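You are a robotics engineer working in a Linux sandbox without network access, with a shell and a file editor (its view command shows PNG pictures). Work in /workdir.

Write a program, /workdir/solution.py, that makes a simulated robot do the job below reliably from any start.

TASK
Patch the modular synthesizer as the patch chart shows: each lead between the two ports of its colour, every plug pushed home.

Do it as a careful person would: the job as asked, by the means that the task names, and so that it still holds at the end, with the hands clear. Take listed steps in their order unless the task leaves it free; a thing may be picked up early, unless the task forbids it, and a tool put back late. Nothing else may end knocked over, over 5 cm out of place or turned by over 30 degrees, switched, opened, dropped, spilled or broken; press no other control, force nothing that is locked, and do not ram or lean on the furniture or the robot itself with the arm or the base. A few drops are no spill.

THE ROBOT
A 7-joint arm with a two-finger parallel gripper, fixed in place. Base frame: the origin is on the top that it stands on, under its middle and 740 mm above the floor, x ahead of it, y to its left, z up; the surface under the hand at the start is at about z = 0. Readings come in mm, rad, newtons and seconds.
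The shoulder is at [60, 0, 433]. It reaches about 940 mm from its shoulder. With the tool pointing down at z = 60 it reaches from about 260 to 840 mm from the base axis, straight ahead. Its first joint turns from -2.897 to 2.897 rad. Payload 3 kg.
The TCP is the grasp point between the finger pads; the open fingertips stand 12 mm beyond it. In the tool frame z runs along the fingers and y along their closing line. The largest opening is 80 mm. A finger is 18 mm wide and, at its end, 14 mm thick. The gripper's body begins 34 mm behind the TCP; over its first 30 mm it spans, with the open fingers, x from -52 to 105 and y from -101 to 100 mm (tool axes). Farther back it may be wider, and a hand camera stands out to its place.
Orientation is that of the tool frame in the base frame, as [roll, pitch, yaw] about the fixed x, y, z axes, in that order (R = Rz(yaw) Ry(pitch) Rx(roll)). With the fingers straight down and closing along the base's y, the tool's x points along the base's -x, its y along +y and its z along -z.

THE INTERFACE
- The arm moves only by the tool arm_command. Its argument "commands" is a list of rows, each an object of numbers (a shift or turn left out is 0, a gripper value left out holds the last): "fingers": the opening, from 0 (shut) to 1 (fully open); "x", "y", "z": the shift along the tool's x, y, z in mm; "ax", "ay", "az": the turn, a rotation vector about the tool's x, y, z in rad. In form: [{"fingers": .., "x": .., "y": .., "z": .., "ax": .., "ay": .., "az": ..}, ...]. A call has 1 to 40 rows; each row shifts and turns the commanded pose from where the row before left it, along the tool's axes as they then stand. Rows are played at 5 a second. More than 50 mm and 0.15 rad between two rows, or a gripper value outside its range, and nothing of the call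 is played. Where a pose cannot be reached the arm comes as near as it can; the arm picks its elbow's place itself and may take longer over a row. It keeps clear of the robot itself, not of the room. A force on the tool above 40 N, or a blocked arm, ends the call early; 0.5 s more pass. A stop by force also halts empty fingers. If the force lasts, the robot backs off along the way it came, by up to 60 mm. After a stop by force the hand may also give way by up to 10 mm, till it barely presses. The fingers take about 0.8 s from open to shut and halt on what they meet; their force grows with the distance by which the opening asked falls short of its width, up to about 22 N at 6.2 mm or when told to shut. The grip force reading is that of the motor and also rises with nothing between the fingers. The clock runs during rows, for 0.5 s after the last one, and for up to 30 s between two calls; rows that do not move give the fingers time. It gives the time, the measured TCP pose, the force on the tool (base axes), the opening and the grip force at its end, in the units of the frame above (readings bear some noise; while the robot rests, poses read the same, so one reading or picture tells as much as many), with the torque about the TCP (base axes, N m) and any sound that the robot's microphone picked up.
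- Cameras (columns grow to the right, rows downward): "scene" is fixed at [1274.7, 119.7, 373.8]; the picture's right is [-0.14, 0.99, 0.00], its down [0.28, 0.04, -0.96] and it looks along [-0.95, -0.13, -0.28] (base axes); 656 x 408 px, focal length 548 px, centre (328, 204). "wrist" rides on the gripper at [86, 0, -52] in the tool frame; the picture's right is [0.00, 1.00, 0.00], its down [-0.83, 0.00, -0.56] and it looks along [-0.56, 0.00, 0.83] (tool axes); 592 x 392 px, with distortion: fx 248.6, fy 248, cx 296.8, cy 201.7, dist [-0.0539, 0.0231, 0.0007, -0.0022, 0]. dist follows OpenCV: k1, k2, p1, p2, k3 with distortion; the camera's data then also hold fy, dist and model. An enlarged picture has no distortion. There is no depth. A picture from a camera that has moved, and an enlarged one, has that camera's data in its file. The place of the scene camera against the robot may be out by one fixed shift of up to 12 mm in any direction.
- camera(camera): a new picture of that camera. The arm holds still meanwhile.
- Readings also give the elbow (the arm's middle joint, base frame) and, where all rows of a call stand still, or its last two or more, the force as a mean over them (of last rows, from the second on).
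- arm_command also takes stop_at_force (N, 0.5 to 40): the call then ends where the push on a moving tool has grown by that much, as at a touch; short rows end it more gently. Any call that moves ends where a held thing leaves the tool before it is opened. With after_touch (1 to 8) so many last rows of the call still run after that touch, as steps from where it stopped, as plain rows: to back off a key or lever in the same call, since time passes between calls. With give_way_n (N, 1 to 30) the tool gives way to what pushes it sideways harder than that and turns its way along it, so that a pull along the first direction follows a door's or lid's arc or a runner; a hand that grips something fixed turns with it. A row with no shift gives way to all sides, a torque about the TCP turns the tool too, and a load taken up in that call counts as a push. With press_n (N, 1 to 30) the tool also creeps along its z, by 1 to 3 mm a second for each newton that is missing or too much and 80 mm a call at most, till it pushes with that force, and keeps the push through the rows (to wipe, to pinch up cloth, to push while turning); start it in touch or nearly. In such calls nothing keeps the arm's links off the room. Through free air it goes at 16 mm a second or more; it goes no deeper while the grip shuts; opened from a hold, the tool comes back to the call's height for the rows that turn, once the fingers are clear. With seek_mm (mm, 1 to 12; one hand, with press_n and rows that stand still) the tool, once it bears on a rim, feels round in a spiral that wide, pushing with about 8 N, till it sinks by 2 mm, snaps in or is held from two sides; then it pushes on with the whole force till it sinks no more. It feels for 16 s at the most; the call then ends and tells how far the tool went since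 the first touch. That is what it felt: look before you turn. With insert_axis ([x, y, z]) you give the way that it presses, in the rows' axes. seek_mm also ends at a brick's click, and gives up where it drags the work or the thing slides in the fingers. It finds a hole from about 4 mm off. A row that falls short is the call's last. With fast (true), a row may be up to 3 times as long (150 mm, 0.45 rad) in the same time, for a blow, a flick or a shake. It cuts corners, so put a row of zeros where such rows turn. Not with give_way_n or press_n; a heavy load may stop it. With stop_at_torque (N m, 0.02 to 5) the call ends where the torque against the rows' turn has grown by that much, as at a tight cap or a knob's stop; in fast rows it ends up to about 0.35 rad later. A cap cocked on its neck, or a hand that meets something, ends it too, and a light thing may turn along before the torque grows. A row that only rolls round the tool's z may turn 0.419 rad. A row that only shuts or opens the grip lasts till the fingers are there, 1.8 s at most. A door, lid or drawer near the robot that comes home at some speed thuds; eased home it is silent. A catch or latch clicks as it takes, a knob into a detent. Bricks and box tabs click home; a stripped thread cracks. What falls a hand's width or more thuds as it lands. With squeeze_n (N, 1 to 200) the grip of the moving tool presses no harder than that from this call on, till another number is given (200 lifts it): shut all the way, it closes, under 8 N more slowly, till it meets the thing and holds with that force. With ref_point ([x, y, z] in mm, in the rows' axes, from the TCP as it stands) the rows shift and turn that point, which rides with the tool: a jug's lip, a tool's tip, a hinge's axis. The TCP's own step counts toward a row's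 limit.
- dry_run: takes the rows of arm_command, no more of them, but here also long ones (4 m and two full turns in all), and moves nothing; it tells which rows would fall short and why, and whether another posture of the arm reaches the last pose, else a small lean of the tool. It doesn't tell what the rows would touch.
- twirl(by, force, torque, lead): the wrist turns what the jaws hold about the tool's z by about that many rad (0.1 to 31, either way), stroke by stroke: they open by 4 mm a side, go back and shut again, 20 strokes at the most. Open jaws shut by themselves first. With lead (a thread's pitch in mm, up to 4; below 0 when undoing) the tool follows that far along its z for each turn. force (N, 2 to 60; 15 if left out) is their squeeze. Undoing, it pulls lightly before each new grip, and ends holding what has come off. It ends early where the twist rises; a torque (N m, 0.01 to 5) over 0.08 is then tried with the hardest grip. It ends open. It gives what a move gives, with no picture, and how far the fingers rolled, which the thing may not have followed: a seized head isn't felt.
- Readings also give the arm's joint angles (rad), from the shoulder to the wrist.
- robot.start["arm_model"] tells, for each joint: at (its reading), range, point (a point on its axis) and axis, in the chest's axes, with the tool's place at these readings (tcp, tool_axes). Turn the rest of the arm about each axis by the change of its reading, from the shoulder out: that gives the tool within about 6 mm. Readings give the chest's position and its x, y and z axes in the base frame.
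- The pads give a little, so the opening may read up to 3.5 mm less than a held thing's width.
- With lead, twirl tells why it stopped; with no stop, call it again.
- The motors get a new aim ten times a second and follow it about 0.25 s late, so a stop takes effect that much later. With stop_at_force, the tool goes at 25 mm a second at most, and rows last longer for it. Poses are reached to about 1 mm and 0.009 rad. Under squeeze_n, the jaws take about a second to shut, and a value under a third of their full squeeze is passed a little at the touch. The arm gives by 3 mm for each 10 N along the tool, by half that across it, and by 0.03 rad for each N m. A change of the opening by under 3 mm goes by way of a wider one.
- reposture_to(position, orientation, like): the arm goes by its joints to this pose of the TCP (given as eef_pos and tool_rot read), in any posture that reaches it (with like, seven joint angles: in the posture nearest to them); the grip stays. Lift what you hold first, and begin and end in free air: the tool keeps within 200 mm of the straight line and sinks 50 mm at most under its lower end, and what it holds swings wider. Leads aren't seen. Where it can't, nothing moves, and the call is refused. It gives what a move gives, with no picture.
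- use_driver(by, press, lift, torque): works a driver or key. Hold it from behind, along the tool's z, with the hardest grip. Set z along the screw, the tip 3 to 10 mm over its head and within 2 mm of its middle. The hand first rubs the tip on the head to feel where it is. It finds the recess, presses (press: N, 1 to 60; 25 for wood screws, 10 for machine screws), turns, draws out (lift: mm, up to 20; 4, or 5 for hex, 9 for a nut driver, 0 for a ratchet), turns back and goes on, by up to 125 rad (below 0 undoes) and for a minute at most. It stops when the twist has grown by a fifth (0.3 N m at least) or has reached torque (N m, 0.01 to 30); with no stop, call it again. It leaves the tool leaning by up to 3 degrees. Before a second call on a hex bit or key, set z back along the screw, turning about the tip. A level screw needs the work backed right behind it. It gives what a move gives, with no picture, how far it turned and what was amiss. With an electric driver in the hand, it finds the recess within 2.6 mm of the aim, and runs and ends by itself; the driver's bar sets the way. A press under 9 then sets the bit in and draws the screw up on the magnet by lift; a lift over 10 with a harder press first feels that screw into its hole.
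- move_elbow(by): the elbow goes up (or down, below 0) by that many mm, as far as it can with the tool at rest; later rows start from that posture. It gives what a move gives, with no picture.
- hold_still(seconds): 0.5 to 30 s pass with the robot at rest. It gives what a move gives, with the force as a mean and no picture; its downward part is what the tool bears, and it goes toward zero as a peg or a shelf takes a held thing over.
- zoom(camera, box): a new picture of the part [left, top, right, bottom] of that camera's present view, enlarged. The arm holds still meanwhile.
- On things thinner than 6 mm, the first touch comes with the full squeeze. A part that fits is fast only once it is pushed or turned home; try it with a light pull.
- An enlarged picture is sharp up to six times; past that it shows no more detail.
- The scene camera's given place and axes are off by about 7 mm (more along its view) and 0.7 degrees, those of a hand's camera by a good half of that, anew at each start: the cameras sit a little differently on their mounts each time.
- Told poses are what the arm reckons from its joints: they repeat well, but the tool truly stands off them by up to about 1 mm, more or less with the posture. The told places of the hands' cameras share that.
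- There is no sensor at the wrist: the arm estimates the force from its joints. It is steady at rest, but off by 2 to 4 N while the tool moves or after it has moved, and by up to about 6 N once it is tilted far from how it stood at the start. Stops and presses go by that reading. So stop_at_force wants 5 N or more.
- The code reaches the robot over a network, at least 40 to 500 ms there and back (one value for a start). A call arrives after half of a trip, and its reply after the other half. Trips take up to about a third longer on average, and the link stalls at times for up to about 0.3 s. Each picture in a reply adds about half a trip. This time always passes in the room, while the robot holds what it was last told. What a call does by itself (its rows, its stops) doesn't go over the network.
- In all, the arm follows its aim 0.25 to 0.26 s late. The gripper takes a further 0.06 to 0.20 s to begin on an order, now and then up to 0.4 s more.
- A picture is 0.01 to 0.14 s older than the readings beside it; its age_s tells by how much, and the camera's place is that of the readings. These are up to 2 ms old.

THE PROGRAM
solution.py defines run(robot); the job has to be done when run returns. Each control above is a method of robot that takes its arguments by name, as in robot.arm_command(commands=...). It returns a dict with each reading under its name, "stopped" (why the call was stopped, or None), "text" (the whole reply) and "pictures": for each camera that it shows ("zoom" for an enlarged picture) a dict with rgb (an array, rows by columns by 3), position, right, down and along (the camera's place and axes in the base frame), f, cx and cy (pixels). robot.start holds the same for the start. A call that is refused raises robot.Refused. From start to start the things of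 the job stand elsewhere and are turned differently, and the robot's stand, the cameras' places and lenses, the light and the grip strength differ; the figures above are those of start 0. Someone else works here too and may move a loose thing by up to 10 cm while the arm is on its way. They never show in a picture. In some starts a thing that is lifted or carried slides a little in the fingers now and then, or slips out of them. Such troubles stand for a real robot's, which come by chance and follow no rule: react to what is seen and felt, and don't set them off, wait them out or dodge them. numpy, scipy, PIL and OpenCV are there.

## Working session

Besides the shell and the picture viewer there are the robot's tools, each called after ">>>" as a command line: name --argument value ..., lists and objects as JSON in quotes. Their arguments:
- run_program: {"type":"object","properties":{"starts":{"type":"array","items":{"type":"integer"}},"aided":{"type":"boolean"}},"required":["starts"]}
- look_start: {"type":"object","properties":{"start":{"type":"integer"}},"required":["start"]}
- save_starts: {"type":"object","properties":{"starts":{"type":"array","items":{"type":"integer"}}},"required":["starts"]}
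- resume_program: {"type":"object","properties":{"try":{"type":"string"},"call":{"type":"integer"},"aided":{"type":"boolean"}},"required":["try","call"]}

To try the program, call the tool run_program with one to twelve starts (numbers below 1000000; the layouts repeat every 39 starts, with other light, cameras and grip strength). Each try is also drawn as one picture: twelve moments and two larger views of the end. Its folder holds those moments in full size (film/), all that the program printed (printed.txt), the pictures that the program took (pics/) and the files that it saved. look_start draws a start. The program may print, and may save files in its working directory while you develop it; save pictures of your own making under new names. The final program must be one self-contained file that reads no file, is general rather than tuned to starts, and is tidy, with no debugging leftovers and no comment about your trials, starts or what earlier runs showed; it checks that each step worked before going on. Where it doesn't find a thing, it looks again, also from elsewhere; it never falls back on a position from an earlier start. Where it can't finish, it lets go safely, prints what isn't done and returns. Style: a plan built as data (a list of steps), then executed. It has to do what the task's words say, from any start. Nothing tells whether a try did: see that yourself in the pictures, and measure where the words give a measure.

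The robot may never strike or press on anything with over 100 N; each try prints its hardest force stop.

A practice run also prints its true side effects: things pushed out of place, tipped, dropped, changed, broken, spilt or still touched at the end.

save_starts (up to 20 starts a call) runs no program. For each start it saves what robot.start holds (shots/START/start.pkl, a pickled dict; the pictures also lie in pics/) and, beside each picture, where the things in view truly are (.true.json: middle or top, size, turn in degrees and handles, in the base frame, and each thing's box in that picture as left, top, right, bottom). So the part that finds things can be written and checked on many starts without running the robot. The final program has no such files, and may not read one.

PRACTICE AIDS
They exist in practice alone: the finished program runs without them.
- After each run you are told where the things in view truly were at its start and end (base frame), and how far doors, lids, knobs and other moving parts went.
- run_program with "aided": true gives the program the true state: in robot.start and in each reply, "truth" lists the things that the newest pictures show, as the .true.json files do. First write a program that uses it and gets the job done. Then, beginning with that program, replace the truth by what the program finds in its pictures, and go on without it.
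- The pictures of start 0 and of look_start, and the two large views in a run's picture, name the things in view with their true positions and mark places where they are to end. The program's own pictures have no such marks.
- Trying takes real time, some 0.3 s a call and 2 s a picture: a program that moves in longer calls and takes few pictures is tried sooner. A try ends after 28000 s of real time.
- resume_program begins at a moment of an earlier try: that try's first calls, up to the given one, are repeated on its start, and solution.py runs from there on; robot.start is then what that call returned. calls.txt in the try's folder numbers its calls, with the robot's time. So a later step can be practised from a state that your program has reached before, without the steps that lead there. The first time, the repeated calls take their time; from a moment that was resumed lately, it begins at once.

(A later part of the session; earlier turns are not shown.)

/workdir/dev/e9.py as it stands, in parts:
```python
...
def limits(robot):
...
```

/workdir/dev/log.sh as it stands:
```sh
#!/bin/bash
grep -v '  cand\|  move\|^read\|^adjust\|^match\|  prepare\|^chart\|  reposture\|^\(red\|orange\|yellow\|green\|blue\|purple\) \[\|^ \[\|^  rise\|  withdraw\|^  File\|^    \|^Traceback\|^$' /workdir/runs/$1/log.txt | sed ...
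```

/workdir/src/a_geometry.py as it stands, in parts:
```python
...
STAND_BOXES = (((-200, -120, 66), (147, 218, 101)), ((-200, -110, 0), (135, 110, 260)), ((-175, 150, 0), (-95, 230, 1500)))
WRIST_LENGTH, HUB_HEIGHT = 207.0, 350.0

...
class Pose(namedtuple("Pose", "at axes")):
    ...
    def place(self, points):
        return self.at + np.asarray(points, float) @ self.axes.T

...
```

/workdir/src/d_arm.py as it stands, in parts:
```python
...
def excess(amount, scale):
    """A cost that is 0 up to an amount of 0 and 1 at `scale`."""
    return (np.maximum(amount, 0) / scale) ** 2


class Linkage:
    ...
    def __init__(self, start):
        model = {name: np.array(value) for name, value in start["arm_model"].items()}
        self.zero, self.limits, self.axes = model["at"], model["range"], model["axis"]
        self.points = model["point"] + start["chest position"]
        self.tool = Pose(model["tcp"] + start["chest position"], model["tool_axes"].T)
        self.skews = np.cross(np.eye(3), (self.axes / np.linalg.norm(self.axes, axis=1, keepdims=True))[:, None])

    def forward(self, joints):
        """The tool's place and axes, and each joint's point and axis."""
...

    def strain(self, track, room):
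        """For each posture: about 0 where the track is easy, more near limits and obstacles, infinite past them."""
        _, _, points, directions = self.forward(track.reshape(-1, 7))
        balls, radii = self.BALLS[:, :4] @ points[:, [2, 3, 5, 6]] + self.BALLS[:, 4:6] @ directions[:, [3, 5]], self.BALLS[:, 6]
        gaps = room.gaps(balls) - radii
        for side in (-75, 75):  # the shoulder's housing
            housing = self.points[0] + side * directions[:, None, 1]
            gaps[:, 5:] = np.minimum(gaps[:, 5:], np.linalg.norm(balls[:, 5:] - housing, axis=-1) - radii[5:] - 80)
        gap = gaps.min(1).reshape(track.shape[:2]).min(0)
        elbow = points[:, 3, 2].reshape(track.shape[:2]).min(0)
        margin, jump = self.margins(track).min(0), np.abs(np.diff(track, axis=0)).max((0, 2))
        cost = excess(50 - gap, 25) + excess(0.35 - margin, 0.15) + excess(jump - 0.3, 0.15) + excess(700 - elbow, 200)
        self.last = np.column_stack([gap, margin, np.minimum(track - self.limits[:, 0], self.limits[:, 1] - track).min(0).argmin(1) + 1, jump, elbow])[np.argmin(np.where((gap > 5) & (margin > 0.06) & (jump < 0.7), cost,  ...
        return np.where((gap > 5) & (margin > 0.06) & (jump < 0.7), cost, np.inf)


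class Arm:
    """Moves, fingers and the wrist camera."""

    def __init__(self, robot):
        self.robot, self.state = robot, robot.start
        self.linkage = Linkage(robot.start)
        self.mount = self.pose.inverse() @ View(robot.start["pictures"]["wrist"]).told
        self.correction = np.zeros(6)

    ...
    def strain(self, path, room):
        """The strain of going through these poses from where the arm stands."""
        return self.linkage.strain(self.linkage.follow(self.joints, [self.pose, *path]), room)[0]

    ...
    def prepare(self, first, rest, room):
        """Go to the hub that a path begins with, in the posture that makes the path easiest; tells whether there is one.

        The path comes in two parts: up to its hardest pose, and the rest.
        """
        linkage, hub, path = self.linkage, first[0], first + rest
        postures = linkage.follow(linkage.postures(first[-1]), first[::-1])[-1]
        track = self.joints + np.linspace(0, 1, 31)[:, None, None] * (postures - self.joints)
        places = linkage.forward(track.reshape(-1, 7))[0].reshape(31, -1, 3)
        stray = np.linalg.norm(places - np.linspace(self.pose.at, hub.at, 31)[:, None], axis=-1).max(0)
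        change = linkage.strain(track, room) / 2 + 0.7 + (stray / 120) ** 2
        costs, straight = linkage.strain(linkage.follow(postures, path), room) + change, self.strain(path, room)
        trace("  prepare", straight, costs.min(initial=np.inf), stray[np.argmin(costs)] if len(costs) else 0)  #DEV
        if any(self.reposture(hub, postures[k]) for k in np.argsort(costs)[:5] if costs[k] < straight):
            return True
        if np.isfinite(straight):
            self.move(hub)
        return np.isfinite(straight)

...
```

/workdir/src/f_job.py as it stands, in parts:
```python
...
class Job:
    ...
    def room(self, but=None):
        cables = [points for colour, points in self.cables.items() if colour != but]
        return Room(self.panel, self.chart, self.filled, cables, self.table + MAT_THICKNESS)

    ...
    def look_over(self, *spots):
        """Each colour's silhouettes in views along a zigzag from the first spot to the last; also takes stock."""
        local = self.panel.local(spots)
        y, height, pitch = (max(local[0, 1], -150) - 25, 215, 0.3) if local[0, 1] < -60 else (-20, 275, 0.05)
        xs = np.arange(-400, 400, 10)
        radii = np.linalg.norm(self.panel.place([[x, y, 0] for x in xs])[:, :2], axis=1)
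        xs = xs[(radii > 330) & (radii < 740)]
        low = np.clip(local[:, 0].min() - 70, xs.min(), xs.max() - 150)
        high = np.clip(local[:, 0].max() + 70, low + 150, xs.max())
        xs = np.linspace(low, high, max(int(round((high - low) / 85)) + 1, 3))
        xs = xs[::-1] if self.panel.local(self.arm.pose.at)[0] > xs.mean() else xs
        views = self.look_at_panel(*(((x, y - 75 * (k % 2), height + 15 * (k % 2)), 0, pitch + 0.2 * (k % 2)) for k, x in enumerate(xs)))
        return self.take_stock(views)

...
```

```bash
cd /workdir; python3 - <<'E'
import re
p='src/d_arm.py'; s=open(p).read()
s=s.replace('''        self.zero, self.limits, self.axes = model["at"], model["range"], model["axis"]
''','''        self.zero, self.limits, self.axes = model["at"], model["range"], model["axis"]
        self.limits[3, 0] = STRAIGHT_ELBOW
''')
old=s[s.index("    def strain(self, track, room):"):s.index("class Arm:")]
new='''    def strain(self, track, room, from_here=False):
        """For each posture: about 0 where the track is easy, more near limits and obstacles, infinite past them.

        A track that begins where the arm stands may be as tight as it is there.
        """
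        _, _, points, directions = self.forward(track.reshape(-1, 7))
        balls, radii = self.BALLS[:, :4] @ points[:, [2, 3, 5, 6]] + self.BALLS[:, 4:6] @ directions[:, [3, 5]], self.BALLS[:, 6]
        gaps = room.gaps(balls) - radii
        for side in (-75, 75):  # the shoulder's housing
            housing = self.points[0] + side * directions[:, None, 1]
            gaps[:, 5:] = np.minimum(gaps[:, 5:], np.linalg.norm(balls[:, 5:] - housing, axis=-1) - radii[5:] - 80)
        gaps, margins = gaps.min(1).reshape(track.shape[:2]), self.margins(track)
        gap, margin, jump = gaps.min(0), margins.min(0), np.abs(np.diff(track, axis=0)).max((0, 2))
        elbow = points[:, 3, 2].reshape(track.shape[:2]).min(0)
        cost = excess(50 - gap, 25) + excess(0.35 - margin, 0.15) + excess(jump - 0.3, 0.15) + excess(700 - elbow, 200)
        clear = (gap > 5) | from_here & (gap > gaps[0] - 2)
        within = (margin > 0.06) | from_here & (margin > margins[0] - 0.01)
        return np.where(clear & within & (jump < 0.7), cost, np.inf)


'''
s=s.replace(old,new)
s=s.replace("[self.pose, *path]), room)[0]","[self.pose, *path]), room, from_here=True)[0]")
s=s.replace("change = linkage.strain(track, room) / 2","change = linkage.strain(track, room, from_here=True) / 2")
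open(p,'w').write(s)
p='src/a_geometry.py'; s=open(p).read()
s=s.replace("WRIST_LENGTH, HUB_HEIGHT = 207.0, 350.0","WRIST_LENGTH, HUB_HEIGHT, STRAIGHT_ELBOW = 207.0, 350.0, 0.65")
open(p,'w').write(s)
p='src/f_job.py'; s=open(p).read()
s=s.replace('''        radii = np.linalg.norm(self.panel.place([[x, y, 0] for x in xs])[:, :2], axis=1)
        xs = xs[(radii > 330) & (radii < 740)]
''','''        radii = np.linalg.norm(self.panel.place([[[x, y - out, 0] for x in xs] for out in (0, 75, 200)])[..., :2], axis=-1)
        xs = xs[(radii[:2].min(0) > 330) & (radii.max(0) < 740)]
''')
open(p,'w').write(s)
E
sed -i 's/^LIMIT, MOST = .*/LIMIT, MOST = 1500, 6/' dev/hooks.py
dev/build.sh dev "grip done setback aim"; cat dev/offline.py; (timeout 560 python3 dev/mock.py 13 33 3 > /tmp/m1.txt 2>&1 &  timeout 560 python3 dev/mock.py 20 21 4 > /tmp/m2.txt 2>&1; wait); cat /tmp/m1.txt /tmp/m2.txt | sed 's/ via.*//; s/ n [0-9]*$//; s/    route//' | cut -c1-120
```

```text
1609 solution.py
import sys,glob,json,pickle,os,time
import numpy as np,cv2
np.set_printoptions(precision=2,suppress=True,linewidth=170)
def trace(*a): print(*[round(float(x),3) if isinstance(x,(float,np.floating)) else x for x in a])
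exec(''.join(open(f).read() for f in sorted(glob.glob('/workdir/src/[a-z]_*.py'))))
def pic(f):
    if f.endswith('.pkl'): return pickle.load(open(f,'rb'))['pic']
    p=json.load(open(f[:-4]+'.json')); p['rgb']=cv2.imread(f)[:,:,::-1].copy(); return p
sys.path.insert(0,'/workdir/dev')
from lay import layout
def draw(sils,plugs,name='view/m.png',half=40,k=5,centres=None):
    rows=[]
    for j,p in enumerate(plugs):
        row=[]
        for s in sils:
            c=s.view.project(middle_of(p))[0]; M=np.array([[k,0,k*(half-c[0])],[0,k,k*(half-c[1])]],float)
            im=cv2.warpAffine(s.view.rgb,M,(2*half*k,2*half*k),flags=cv2.INTER_CUBIC)[:,:,::-1].copy()
            M2=np.array([[k/2,0,k*(half-c[0])-k/4],[0,k/2,k*(half-c[1])-k/4]],float); f=cv2.warpAffine(s.field,M2,im.shape[:2],borderValue=-9)
            cs,_=cv2.findContours((f>0).astype(np.uint8),cv2.RETR_LIST,cv2.CHAIN_APPROX_NONE); cv2.drawContours(im,cs,-1,(255,255,255),1)
            P,cl=outline(p,s.view.pose.at)
            for u in s.view.project(P[cl])[0]: cv2.circle(im,tuple(int(round(t)) for t in (u-c+half)*k),2,(0,0,0),-1)
            row.append(im)
        rows.append(np.hstack(row))
    cv2.imwrite(name,np.vstack(rows))
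== start 13
bearing off 2
purple 5B slant 43 skew -0 lean 40 cost 3.9 grip 1.8
purple 3B slant -62 skew 12 lean -180 cost 5.2 grip 3.2
orange 4B slant 40 skew -12 lean 40 cost 12.6 grip 3.8
orange 5F slant -72 skew 0 lean 170 cost 3.9 grip 2.1
blue   2B slant 40 skew -0 lean 40 cost 5.1 grip 3.0
blue   4F slant -62 skew -0 lean -180 cost 4.0 grip 2.9
yellow 1B slant 43 skew -0 lean 40 cost 4.7 grip 1.8
yellow 3F slant -72 skew 0 lean -180 cost 3.4 grip 2.0
green  0B slant 43 skew -0 lean 20 cost 3.6 grip 1.8
green  2F slant -72 skew 12 lean -180 cost 4.8 grip 2.9
red    0F slant 40 skew -0 lean 70 cost 7.2 grip 3.0
red    1F slant -62 skew -12 lean -180 cost 5.5 grip 3.2
sim time 523 repostures 17 shelf gap 44
== start 33
bearing off 13
purple 5B slant 43 skew 0 lean 40 cost 3.8 grip 1.8
purple 3B slant -54 skew -0 lean -180 cost 4.7 grip 3.4
orange 4B slant 43 skew 0 lean 40 cost 8.5 grip 1.8
orange 5F slant -72 skew 0 lean 170 cost 4.7 grip 3.3
blue   2B slant 43 skew 0 lean 40 cost 3.7 grip 1.8
blue   4F slant -84 skew 0 lean -180 cost 4.5 grip 2.5
yellow 1B slant 43 skew 0 lean 40 cost 4.7 grip 1.8
yellow 3F slant -62 skew 0 lean -180 cost 4.2 grip 2.5
green  0B slant 43 skew 0 lean 20 cost 3.3 grip 1.8
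green  2F slant -62 skew 0 lean -180 cost 4.1 grip 2.4
       margin 0.62 cpu 21.4
red    0F slant 43 skew 0 lean 70 cost 5.9 grip 1.8
red    1F slant -62 skew 0 lean -170 cost 4.3 grip 2.5
       margin 0.80 cpu 14.2
sim time 501 repostures 12 shelf gap -24
== start 3
bearing off -1
purple 5B slant 43 skew 0 lean 40 cost 3.6 grip 1.8
purple 3B slant -72 skew 12 lean -180 cost 7.1 grip 4.0
orange 4B slant 40 skew 0 lean 40 cost 11.6 grip 3.0
orange 5F slant -72 skew -12 lean -180 cost 3.9 grip 3.0
blue   2B slant 43 skew 0 lean 40 cost 3.8 grip 1.8
blue   4F slant -84 skew 0 lean -180 cost 3.9 grip 2.2
yellow 1B slant 43 skew 0 lean 30 cost 4.8 grip 1.8
yellow 3F slant -72 skew -0 lean -170 cost 4.2 grip 2.5
green  0B slant 43 skew 0 lean 30 cost 4.1 grip 1.8
green  2F slant -72 skew 0 lean -180 cost 4.0 grip 2.1
red    0F slant 40 skew 0 lean 130 cost 10.6 grip 3.0
red    1F slant -84 skew 12 lean -180 cost 5.8 grip 2.8
sim time 498 repostures 8 shelf gap 47
== start 20
bearing off -2
purple 5B slant 40 skew -0 lean 40 cost 6.1 grip 3.0
purple 3B slant -72 skew -12 lean -180 cost 7.8 grip 4.9
orange 4B slant 43 skew -0 lean 40 cost 12.5 grip 1.8
orange 5F slant -62 skew -0 lean 150 cost 4.1 grip 3.0
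blue   2B slant 43 skew -0 lean 40 cost 3.9 grip 1.8
blue   4F slant -72 skew 12 lean -170 cost 4.8 grip 3.4
yellow 1B slant 43 skew -0 lean 40 cost 5.4 grip 1.8
yellow 3F slant -62 skew -0 lean -180 cost 4.4 grip 2.9
green  0B slant 43 skew -0 lean 30 cost 3.5 grip 1.8
green  2F slant -62 skew -0 lean -180 cost 4.4 grip 2.4
red    0F slant 40 skew -0 lean 70 cost 7.3 grip 3.0
red    1F slant -72 skew -0 lean -170 cost 5.4 grip 2.6
       margin 0.60 cpu 13.5
sim time 536 repostures 21 shelf gap -10
== start 21
bearing off 5
purple 5B slant 43 skew 0 lean 40 cost 4.2 grip 1.8
purple 3B slant 48 skew -12 lean 150 cost 3.6 grip 0.9
orange 4B slant 43 skew 0 lean 40 cost 11.4 grip 1.8
orange 5F slant -54 skew 0 lean -180 cost 5.2 grip 4.2
       margin 0.29 cpu 17.8
blue   2B slant 40 skew 0 lean 40 cost 5.0 grip 3.0
blue   4F slant -62 skew 0 lean -180 cost 4.1 grip 2.8
yellow 1B slant 43 skew 0 lean 40 cost 5.2 grip 1.8
yellow 3F slant -72 skew 12 lean -180 cost 4.8 grip 3.0
green  0B slant 43 skew 0 lean 20 cost 3.5 grip 1.8
green  2F slant -62 skew -12 lean -180 cost 5.2 grip 3.1
red    0F slant 40 skew 0 lean 70 cost 7.3 grip 3.0
       margin 0.29 cpu 12.7
red    1F slant -62 skew -0 lean -180 cost 4.2 grip 2.4
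sim time 537 repostures 22 shelf gap 21
== start 4
bearing off -6
purple 5B slant 43 skew 0 lean 40 cost 4.4 grip 1.8
       margin 0.39 cpu 13.5
purple 3B slant 48 skew 21 lean -180 cost 4.3 grip 3.1
orange 4B slant 43 skew 0 lean -160 cost 12.3 grip 1.8
orange 5F slant 54 skew 0 lean 150 cost 2.0 grip 0.9
blue   2B slant 40 skew 0 lean 40 cost 8.9 grip 3.0
  FAIL the way to the jack is out of reach
blue   4F slant 54 skew 0 lean 160 cost 1.3 grip 0.5
yellow 1B slant 43 skew 12 lean 40 cost 11.5 grip 2.6
  FAIL the way to the jack is out of reach
yellow 3F slant -84 skew -0 lean -180 cost 3.9 grip 2.2
green  0B slant 43 skew 0 lean 30 cost 7.3 grip 1.8
green  2F slant -84 skew -0 lean -180 cost 5.5 grip 3.8
red    0F slant 40 skew 0 lean -120 cost 12.7 grip 3.0
red    1F slant -84 skew -0 lean -180 cost 7.1 grip 3.8
sim time 496 repostures 18 shelf gap 47
```

>>> run_program --starts '[3,5,7,9,12,33]'

```text
start 3: the program ran to its end; ended at 755 s after 414 calls; force stops 0; side effects: none; picture: runs/022_start3/film.png
truly, at the start (base frame, mm): red patch lead middle [212.0, -442.0, 14.0]; red plug middle [130.0, -463.0, 17.0], turned 90.0 degrees; red plug middle [131.0, -419.0, 17.0], turned 90.0 degrees; yellow patch lead middle [209.0, -706.0, 14.0]; yellow plug middle [129.0, -727.0, 17.0], turned 90.0 degrees; yellow plug middle [129.0, -683.0, 17.0], turned 90.0 degrees; green patch lead middle [212.0, -354.0, 14.0]; green plug middle [131.0, -375.0, 17.0], turned 90.0 degrees; green plug middle [131.0, -331.0, 17.0], turned 90.0 degrees; blue patch lead middle [210.0, -618.0, 14.0]; blue plug middle [129.0, -639.0, 17.0], turned 90.0 degrees; blue plug middle [130.0, -595.0, 17.0], turned 90.0 degrees; orange patch lead middle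 [212.0, -266.0, 14.0]; orange plug middle [132.0, -287.0, 17.0], turned 90.0 degrees; orange plug middle [132.0, -243.0, 17.0], turned 90.0 degrees; purple patch lead middle [210.0, -530.0, 14.0]
truly, at the end (base frame, mm): red patch lead middle [42.0, -586.0, 140.0]; red plug middle [63.0, -622.0, 68.0], turned -145.0 degrees; red plug middle [63.0, -567.0, 68.0], turned 106.0 degrees; yellow patch lead middle [40.0, -504.0, 141.0]; yellow plug middle [64.0, -458.0, 68.0], turned -123.0 degrees; yellow plug middle [25.0, -567.0, 68.0], turned 130.0 degrees; green patch lead middle [58.0, -570.0, 141.0]; green plug middle [25.0, -622.0, 68.0], turned 112.0 degrees; green plug middle [64.0, -513.0, 68.0], turned 78.0 degrees; blue patch lead middle [41.0, -450.0, 143.0]; blue plug middle [65.0, -403.0, 70.0], turned -134.0 degrees; blue plug middle [26.0, -512.0, 68.0], turned 130.0 degrees; orange patch lead middle [52.0, -372.0, 146.0]; orange plug middle [27.0, -402.0, 68.0], turned 130.0 degrees; orange plug middle [65.0, -347.0, 68.0], turned 109.0 degrees; purple patch lead middle [2.0, -402.0, 85.0]
plug_in: the purple plug has slid too far in the fingers
All the leads are patched.

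start 5: the program ran to its end; ended at 883 s after 440 calls; force stops 0; side effects: none; picture: runs/022_start5/film.png
truly, at the start (base frame, mm): red patch lead middle [446.0, 165.0, 14.0]; red plug middle [469.0, 84.0, 17.0], turned -179.0 degrees; red plug middle [425.0, 83.0, 17.0], turned -179.0 degrees; yellow patch lead middle [710.0, 169.0, 14.0]; yellow plug middle [733.0, 89.0, 17.0], turned -179.0 degrees; yellow plug middle [689.0, 88.0, 17.0], turned -179.0 degrees; green patch lead middle [358.0, 163.0, 14.0]; green plug middle [381.0, 83.0, 17.0], turned -179.0 degrees; green plug middle [337.0, 82.0, 17.0], turned -179.0 degrees; blue patch lead middle [622.0, 168.0, 14.0]; blue plug middle [645.0, 88.0, 17.0], turned -179.0 degrees; blue plug middle [601.0, 87.0, 17.0], turned -179.0 degrees; orange patch lead middle [270.0, 161.0, 14.0]; orange plug middle [293.0, 81.0, 17.0], turned -179.0 degrees; orange plug middle [250.0, 80.0, 17.0], turned -179.0 degrees; purple patch lead middle [534.0, 166.0, 14.0]
truly, at the end (base frame, mm): red patch lead middle [595.0, 27.0, 147.0]; red plug middle [631.0, 21.0, 68.0], turned -100.0 degrees; red plug middle [575.0, 20.0, 68.0], turned -137.0 degrees; yellow patch lead middle [514.0, -4.0, 142.0]; yellow plug middle [466.0, 18.0, 68.0], turned -49.0 degrees; yellow plug middle [576.0, -18.0, 68.0], turned -141.0 degrees; green patch lead middle [569.0, -5.0, 142.0]; green plug middle [521.0, 19.0, 68.0], turned -24.0 degrees; green plug middle [631.0, -17.0, 68.0], turned -147.0 degrees; blue patch lead middle [459.0, -4.0, 142.0]; blue plug middle [411.0, 17.0, 68.0], turned -22.0 degrees; blue plug middle [521.0, -19.0, 68.0], turned -148.0 degrees; orange patch lead middle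 [382.0, 9.0, 145.0]; orange plug middle [411.0, -21.0, 68.0], turned -145.0 degrees; orange plug middle [355.0, 16.0, 68.0], turned -164.0 degrees; purple patch lead middle [399.0, 0.0, 101.0]
plug_in: a plug has come out again
plug_in: a plug has come out again
All the leads are patched.

start 7: the program ran to its end; ended at 786 s after 404 calls; force stops 0; side effects: none; picture: runs/022_start7/film.png
truly, at the start (base frame, mm): red patch lead middle [464.0, 165.0, 14.0]; red plug middle [484.0, 84.0, 17.0], turned 179.0 degrees; red plug middle [440.0, 85.0, 17.0], turned 179.0 degrees; yellow patch lead middle [727.0, 160.0, 14.0]; yellow plug middle [748.0, 79.0, 17.0], turned 179.0 degrees; yellow plug middle [704.0, 80.0, 17.0], turned 179.0 degrees; green patch lead middle [376.0, 166.0, 14.0]; green plug middle [396.0, 85.0, 17.0], turned 179.0 degrees; green plug middle [352.0, 86.0, 17.0], turned 179.0 degrees; blue patch lead middle [639.0, 162.0, 14.0]; blue plug middle [660.0, 81.0, 17.0], turned 179.0 degrees; blue plug middle [616.0, 81.0, 17.0], turned 179.0 degrees; orange patch lead middle [287.0, 168.0, 14.0]; orange plug middle [308.0, 87.0, 17.0], turned 179.0 degrees; orange plug middle [264.0, 88.0, 17.0], turned 179.0 degrees; purple patch lead middle [551.0, 163.0, 14.0]
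truly, at the end (base frame, mm): red patch lead middle [606.0, 11.0, 147.0]; red plug middle [587.0, 15.0, 68.0], turned -3.0 degrees; red plug middle [642.0, 14.0, 68.0], turned -112.0 degrees; yellow patch lead middle [524.0, -8.0, 142.0]; yellow plug middle [477.0, 17.0, 68.0], turned -34.0 degrees; yellow plug middle [586.0, -23.0, 68.0], turned -137.0 degrees; green patch lead middle [579.0, -10.0, 142.0]; green plug middle [532.0, 16.0, 68.0], turned -17.0 degrees; green plug middle [641.0, -24.0, 68.0], turned -152.0 degrees; blue patch lead middle [469.0, -6.0, 142.0]; blue plug middle [422.0, 18.0, 68.0], turned -54.0 degrees; blue plug middle [531.0, -22.0, 68.0], turned -140.0 degrees; orange patch lead middle [397.0, 13.0, 145.0]; orange plug middle [422.0, -20.0, 68.0], turned -153.0 degrees; orange plug middle [367.0, 19.0, 68.0], turned 173.0 degrees; purple patch lead middle [407.0, -17.0, 109.0]
All the leads are patched.

start 9: the program ran to its end; ended at 1049 s after 461 calls; force stops 2, the hardest at 40 N; side effects: none; picture: runs/022_start9/film.png
truly, at the start (base frame, mm): red patch lead middle [561.0, -165.0, 14.0]; red plug middle [538.0, -84.0, 17.0], turned 1.0 degrees; red plug middle [582.0, -84.0, 17.0], turned 1.0 degrees; yellow patch lead middle [297.0, -168.0, 14.0]; yellow plug middle [274.0, -88.0, 17.0], turned 1.0 degrees; yellow plug middle [318.0, -87.0, 17.0], turned 1.0 degrees; green patch lead middle [649.0, -164.0, 14.0]; green plug middle [626.0, -83.0, 17.0], turned 1.0 degrees; green plug middle [670.0, -83.0, 17.0], turned 1.0 degrees; blue patch lead middle [385.0, -167.0, 14.0]; blue plug middle [362.0, -87.0, 17.0], turned 1.0 degrees; blue plug middle [406.0, -86.0, 17.0], turned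 1.0 degrees; orange patch lead middle [737.0, -162.0, 14.0]; orange plug middle [714.0, -82.0, 17.0], turned 1.0 degrees; orange plug middle [758.0, -82.0, 17.0], turned 1.0 degrees; purple patch lead middle [473.0, -166.0, 14.0]
truly, at the end (base frame, mm): red patch lead middle [414.0, -13.0, 145.0]; red plug middle [378.0, -20.0, 68.0], turned 137.0 degrees; red plug middle [433.0, -19.0, 68.0], turned 36.0 degrees; yellow patch lead middle [494.0, 16.0, 140.0]; yellow plug middle [543.0, -18.0, 68.0], turned 163.0 degrees; yellow plug middle [433.0, 19.0, 68.0], turned 141.0 degrees; green patch lead middle [439.0, 7.0, 141.0]; green plug middle [378.0, 18.0, 68.0], turned 139.0 degrees; green plug middle [488.0, -18.0, 68.0], turned 10.0 degrees; blue patch lead middle [551.0, 9.0, 140.0]; blue plug middle [488.0, 19.0, 68.0], turned 141.0 degrees; blue plug middle [598.0, -17.0, 68.0], turned 13.0 degrees; orange patch lead middle [622.0, 12.0, 141.0]; orange plug middle [598.0, 21.0, 68.0], turned -161.0 degrees; orange plug middle [653.0, -16.0, 68.0], turned 176.0 degrees; purple patch lead middle [592.0, 32.0, 142.0]
plug_in: the red plug slipped out of the fingers
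plug_in: a plug has come out again
All the leads are patched.

start 12: the program ran to its end; ended at 19 s after 12 calls; force stops 0; side effects: none; picture: runs/022_start12/film.png
truly, at the start (base frame, mm): red patch lead middle [444.0, 174.0, 14.0]; red plug middle [466.0, 93.0, 17.0], turned -180.0 degrees; red plug middle [422.0, 93.0, 17.0], turned -180.0 degrees; yellow patch lead middle [708.0, 174.0, 14.0]; yellow plug middle [730.0, 93.0, 17.0], turned -180.0 degrees; yellow plug middle [686.0, 93.0, 17.0], turned -180.0 degrees; green patch lead middle [357.0, 174.0, 14.0]; green plug middle [378.0, 93.0, 17.0], turned -180.0 degrees; green plug middle [334.0, 93.0, 17.0], turned -180.0 degrees; blue patch lead middle [620.0, 174.0, 14.0]; blue plug middle [642.0, 93.0, 17.0], turned -180.0 degrees; blue plug middle [598.0, 93.0, 17.0], turned -180.0 degrees; orange patch lead middle [268.0, 174.0, 14.0]; orange plug middle [290.0, 93.0, 17.0], turned -180.0 degrees; orange plug middle [246.0, 93.0, 17.0], turned -180.0 degrees; purple patch lead middle [532.0, 174.0, 14.0]
truly, at the end (base frame, mm): red patch lead middle [444.0, 174.0, 14.0]; red plug middle [466.0, 93.0, 17.0], turned -180.0 degrees; red plug middle [422.0, 93.0, 17.0], turned -180.0 degrees; yellow patch lead middle [708.0, 174.0, 14.0]; yellow plug middle [730.0, 93.0, 17.0], turned -180.0 degrees; yellow plug middle [686.0, 93.0, 17.0], turned -180.0 degrees; green patch lead middle [357.0, 174.0, 14.0]; green plug middle [378.0, 93.0, 17.0], turned -180.0 degrees; green plug middle [334.0, 93.0, 17.0], turned -180.0 degrees; blue patch lead middle [620.0, 174.0, 14.0]; blue plug middle [642.0, 93.0, 17.0], turned -180.0 degrees; blue plug middle [598.0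, 93.0, 17.0], turned -180.0 degrees; orange patch lead middle [268.0, 174.0, 14.0]; orange plug middle [290.0, 93.0, 17.0], turned -180.0 degrees; orange plug middle [246.0, 93.0, 17.0], turned -180.0 degrees; purple patch lead middle [532.0, 174.0, 14.0]
survey: a move was stopped (the arm was blocked; the commanded pose is now the measured one)
survey: a move was stopped (the arm was blocked (hand on something outside); the commanded pose is now the measured one)
survey: a move was stopped (the arm was blocked (hand on something outside); the commanded pose is now the measured one)
survey: a move was stopped (the arm was blocked; the commanded pose is now the measured one)
Not done: no lead is patched, as the synthesizer or its chart couldn't be made out.

start 33: the program ran to its end; ended at 747 s after 399 calls; force stops 2, the hardest at 42 N; side effects: wj purple lead is still touched; picture: runs/022_start33/film.png
truly, at the start (base frame, mm): red patch lead middle [453.0, 258.0, 14.0]; red plug middle [475.0, 177.0, 17.0], turned 180.0 degrees; red plug middle [431.0, 177.0, 17.0], turned -180.0 degrees; yellow patch lead middle [717.0, 258.0, 14.0]; yellow plug middle [739.0, 177.0, 17.0], turned 180.0 degrees; yellow plug middle [695.0, 177.0, 17.0], turned -180.0 degrees; green patch lead middle [365.0, 258.0, 14.0]; green plug middle [387.0, 177.0, 17.0], turned 180.0 degrees; green plug middle [343.0, 177.0, 17.0], turned -180.0 degrees; blue patch lead middle [629.0, 258.0, 14.0]; blue plug middle [651.0, 177.0, 17.0], turned 180.0 degrees; blue plug middle [607.0, 177.0, 17.0], turned -180.0 degrees; orange patch lead middle [277.0, 258.0, 14.0]; orange plug middle [299.0, 177.0, 17.0], turned 180.0 degrees; orange plug middle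 [255.0, 177.0, 17.0], turned -180.0 degrees; purple patch lead middle [541.0, 258.0, 14.0]
truly, at the end (base frame, mm): red patch lead middle [450.0, 315.0, 14.0]; red plug middle [499.0, 241.0, 16.0], turned -158.0 degrees; red plug middle [471.0, 247.0, 16.0], turned -136.0 degrees; yellow patch lead middle [716.0, 265.0, 14.0]; yellow plug middle [770.0, 194.0, 17.0], turned -160.0 degrees; yellow plug middle [686.0, 180.0, 17.0], turned 176.0 degrees; green patch lead middle [353.0, 333.0, 11.0]; green plug middle [423.0, 279.0, 16.0], turned -135.0 degrees; green plug middle [400.0, 281.0, 16.0], turned -119.0 degrees; blue patch lead middle [480.0, 167.0, 131.0]; blue plug middle [460.0, 217.0, 68.0], turned -68.0 degrees; blue plug middle [539.0, 132.0, 68.0], turned -175.0 degrees; orange patch lead middle [417.0, 220.0, 144.0]; orange plug middle [442.0, 183.0, 68.0], turned 2.0 degrees; orange plug middle [411.0, 242.0, 68.0], turned 142.0 degrees; purple patch lead middle [571.0, 222.0, 266.0]
plug_in: the orange plug has slid too far in the fingers
plug_in: a move was stopped (stopped in row 1: the force on the tool passed its limit at 42 N (the readings are from after the stop); the commanded pose is now the measured one)
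plug_in: a plug has come out again
plug_in: a plug has come out again
plug_in: a plug has come out again
plug_in: no purple plug lay where it could be taken
plug_in: a move was stopped (stopped in row 19: the force on the tool passed its limit at 40 N (the readings are from after the stop); the commanded pose is now the measured one)
plug_in: no purple plug lay where it could be taken
```

View /workdir/runs/022_start3/film.png

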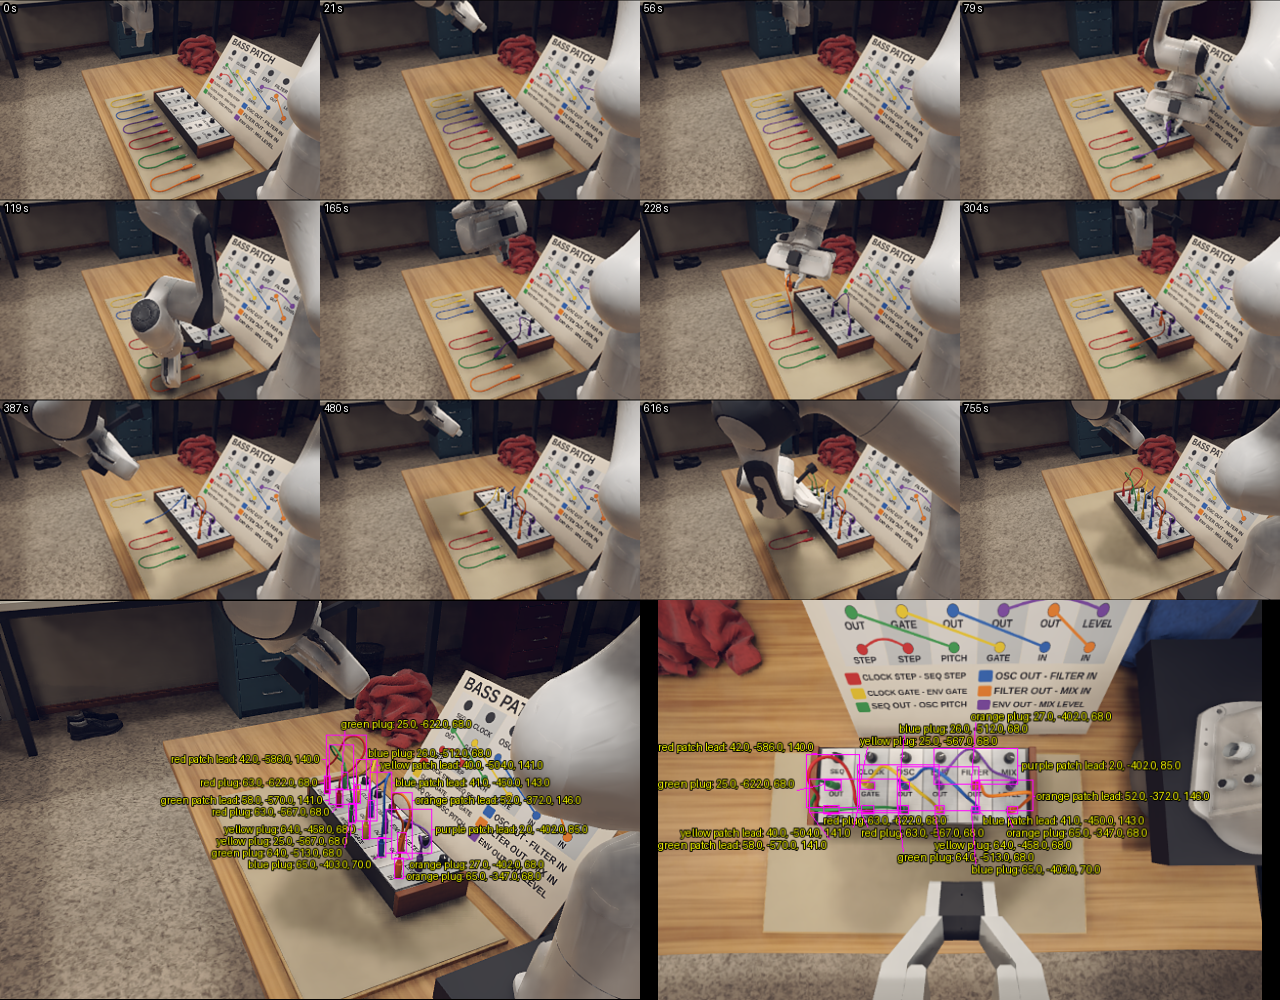

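```bash
cd /workdir; cp -r src dev/src_v5; dev/log.sh 022_start3 190 | grep -v '^rises\|^held\|^pick\|^grip' | head -90; echo; cat runs/022_start12/log.txt | cut -c1-200
```

```text
STEP survey 0.0 call 0
## purple 5B 29.3 call 27
route slant 40 skew 0 lean 40 cost 4.4 grip 3.0 n 124 via [ -35. -163. 74.] [ -6. -29. 28.]
[1grip] grip 9.7 [-0.21 0.09 0.73]
[2aim] press 11 4.5 SANK [': [-0.6, -1.0, -6.3]', 'heard: snap'] 9.5 [-0.1, -2.9, 1.9]
seek [-0.77 -1.15 -1.47] True
[3done] ## purple 3B 83.8 call 59
route slant -72 skew 11 lean 180 cost 10.5 grip 5.8 n 861 via [ -0. -85. 50.] [ -0. -30. 28.]
[4grip] grip 10.0 [-0.53 -0.67 -0.01]
TROUBLE the purple plug has slid too far in the fingers
[5setback] SETBACK the purple plug has slid too far in the fingers
[6setback] ## purple 3B 134.6 call 85
route slant 54 skew 0 lean 150 cost 5.0 grip 0.4 n 735 via [-43. -74. 50.] [-15. -26. 28.]
[7grip] grip 10.2 [-0.36 0.03 0.37]
[8aim] press 11 4.5 SANK [': [0.2, 0.0, -5.8]', 'heard: snap'] 10.0 [0.6, 0.1, 3.1]
seek [-0.19 -0.53 -1.61] True
[9done] ## orange 4B 188.9 call 112
route slant 43 skew 0 lean 40 cost 9.1 grip 1.8 n 180 via [ -35. -163. 74.] [ -6. -29. 28.]
[10grip] grip 9.5 [-0.15 0.27 -0.16]
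[11aim] press 11 4.5 SANK [': [-1.4, -1.3, -7.6]'] 9.7 [-0.1, -2.0, 1.6]
seek [-1.26 -0.01 3.8 ] False
press 18 1 None [': [0.1, -0.5, -2.4]'] 9.5 [-1.0, -0.5, 7.3]
seek [-2.02 0.14 1.63] False
press 23 1 None [': [-0.3, -0.2, -2.3]'] 9.9 [2.6, -2.6, 6.7]
seek [-2. 0.46 -0.8 ] False
stands [-1.77 0.49 7.6 ] [ 0.04 0.01 -1. ]
press 22 1 SANK [': [-0.6, -1.0, -4.1]', 'heard: snap'] 9.7 [0.1, -1.3, 1.6]
[12done] ## orange 5F 286.2 call 151
route slant -84 skew 0 lean 180 cost 3.8 grip 2.1 n 239 via [ -0. -85. 50.] [ -0. -30. 28.]
[13grip] grip 9.9 [-0.77 -0.03 -0.42]
[14aim] press 11 4.5 SANK [': [0.3, 0.0, -6.0]', 'heard: snap'] 9.7 [1.7, 1.8, 5.2]
seek [-0.65 -0.23 1.99] True
[15done] ## blue 2B 327.5 call 176
route slant 40 skew 0 lean 40 cost 7.7 grip 4.1 n 148 via [ -35. -163. 74.] [ -6. -29. 28.]
[16grip] grip 9.9 [ 0.08 -0.32 -0.32]
[17aim] press 11 4.5 SANK [': [0.0, -0.2, -5.6]', 'heard: snap'] 9.7 [-0.4, -2.0, 2.2]
seek [-0.7 -1.24 -1.28] True
[18done] ## blue 4F 377.3 call 204
route slant 54 skew 0 lean 150 cost 2.7 grip 0.5 n 110 via [-43. -74. 50.] [-15. -26. 28.]
[19grip] grip 9.9 [-0.31 -0.7 0.75]
[20aim] press 11 4.5 SANK [': [0.2, -0.2, -4.4]', 'heard: snap'] 9.9 [1.6, 1.2, 0.0]
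seek [-0.21 -0.58 0.23] True
[21done] ## yellow 1B 422.9 call 231
route slant 40 skew -0 lean 40 cost 5.4 grip 2.6 n 118 via [ -35. -163. 74.] [ -6. -29. 28.]
[22grip] grip 9.9 [-0.33 -0.2 0.08]
[23aim] press 11 4.5 SANK [': [-0.3, -0.7, -8.1]'] 9.7 [0.1, -2.0, 1.6]
seek [-1.1 -0.79 2.61] False
press 18 1 SANK [': [0.4, -0.1, -6.7]', 'heard: snap'] 9.5 [1.4, -0.8, 2.4]
seek [-0.78 -1.31 -3.8 ] True
[24done] ## yellow 3F 477.5 call 260
route slant 54 skew -0 lean 150 cost 3.4 grip 0.5 n 156 via [-43. -74. 50.] [-15. -26. 28.]
[25grip] grip 9.9 [-0.16 -0.23 -0.11]
[26aim] press 11 4.5 SANK [': [0.4, 0.0, -5.7]', 'heard: snap'] 9.9 [0.5, -0.6, 2.2]
seek [-0.28 -0.53 -1.1 ] True
[27done] ## green 0B 522.1 call 287
route slant 43 skew 0 lean 20 cost 3.9 grip 1.9 n 111 via [ -19. -153. 74.] [ -4. -30. 28.]
[28grip] grip 9.7 [ 0.43 0.25 -0. ]
[29aim] press 11 4.5 SANK [': [-0.3, -0.3, -5.6]', 'heard: snap'] 9.7 [0.3, -4.5, 1.8]
seek [-0.42 -1.51 -1.37] True
[30done] ## green 2F 583.5 call 319
route slant -62 skew 12 lean 180 cost 5.8 grip 4.3 n 195 via [ -0. -85. 50.] [ -0. -30. 28.]
[31grip] grip 10.0 [ 0.39 -0.76 -0.07]
[32aim] press 11 4.5 SANK [': [4.1, -0.1, -13.9]', 'heard: snap'] 10.0 [-0.7, -0.7, 2.6]
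seek [-0.84 -2.56 1.47] True
[33done] ## red 0F 632.2 call 344
route slant 40 skew -0 lean 130 cost 10.4 grip 2.7 n 225 via [ 103. -180. 74.] [ 15. -26. 28.]
[34grip] grip 9.7 [-0.29 -0.42 0.11]
[35aim] press 11 4.5 SANK [': [0.7, -1.0, -6.4]', 'heard: snap'] 9.5 [2.2, 1.0, 1.5]
seek [ 0.06 -0.95 -1.38] True
[36done] ## red 1F 699.5 call 375
route slant -84 skew -0 lean 180 cost 6.0 grip 2.8 n 148 via [ -0. -85. 50.] [ -0. -30. 28.]
[37grip] grip 9.9 [ 0.27 -0.06 -0.46]
[38aim] press 11 4.5 SANK [': [0.8, -0.2, -12.6]', 'heard: snap'] 9.9 [0.3, -0.6, 3.5]
seek [-0.55 -0.38 1.25] True
[39done] STEP inspect 743.0 call 400
real time 1371.824

STEP survey 0.0 call 0
  move [ 484. -153.  350.] 1 miss 0.3 0.004 F 2 [ 0.49 -0.26 -0.83  2.49 -0.26  0.84 -0.15] dq 0.01
  prepare inf 1.444 97.303
  reposture [-1.85 -0.41  0.15  2.5   0.05  1.14 -0.19] [ 1.78  0.11 -0.76 -0.   -0.24 -0.22  0.04] the arm was blocked; the commanded pose is now the measured one [384.52 113.   -47.4 ]
SETBACK a move was stopped (the arm was blocked; the commanded pose is now the measured one)
STEP survey 5.3 call 3
  move [ 397. -276.  373.] 1 miss 1.2 0.008 F 3 [-0.07 -0.3  -0.61  2.49 -0.2   0.93 -0.16] dq 0.00
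  prepare inf 1.007 54.584
  reposture [-1.85 -0.41  0.15  2.5   0.05  1.14 -0.19] [ 1.76  0.11 -0.75  0.   -0.25 -0.22  0.05] the arm was blocked (hand on something outside); the commanded pose is now the measured one [379.22 
SETBACK a move was stopped (the arm was blocked (hand on something outside); the commanded pose is now the measured one)
STEP survey 9.7 call 6
  move [ 392. -280.  371.] 1 miss 0.0 0.000 F 3 [-0.09 -0.3  -0.6   2.5  -0.2   0.93 -0.15] dq 0.00
  prepare inf 0.998 53.13
  reposture [-1.85 -0.41  0.15  2.5   0.05  1.14 -0.19] [ 1.75  0.1  -0.75  0.01 -0.26 -0.21  0.05] the arm was blocked (hand on something outside); the commanded pose is now the measured one [374.22 
SETBACK a move was stopped (the arm was blocked (hand on something outside); the commanded pose is now the measured one)
STEP survey 13.9 call 9
  move [ 387. -282.  370.] 1 miss 0.0 0.000 F 3 [-0.1  -0.3  -0.6   2.5  -0.21  0.93 -0.14] dq 0.00
  prepare inf 0.991 51.499
  reposture [-1.85 -0.41  0.15  2.5   0.05  1.14 -0.19] [ 1.73  0.1  -0.75  0.01 -0.28 -0.2   0.07] the arm was blocked; the commanded pose is now the measured one [366.62 105.3  -51.1 ]
SETBACK a move was stopped (the arm was blocked; the commanded pose is now the measured one)
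real time 17.396
```

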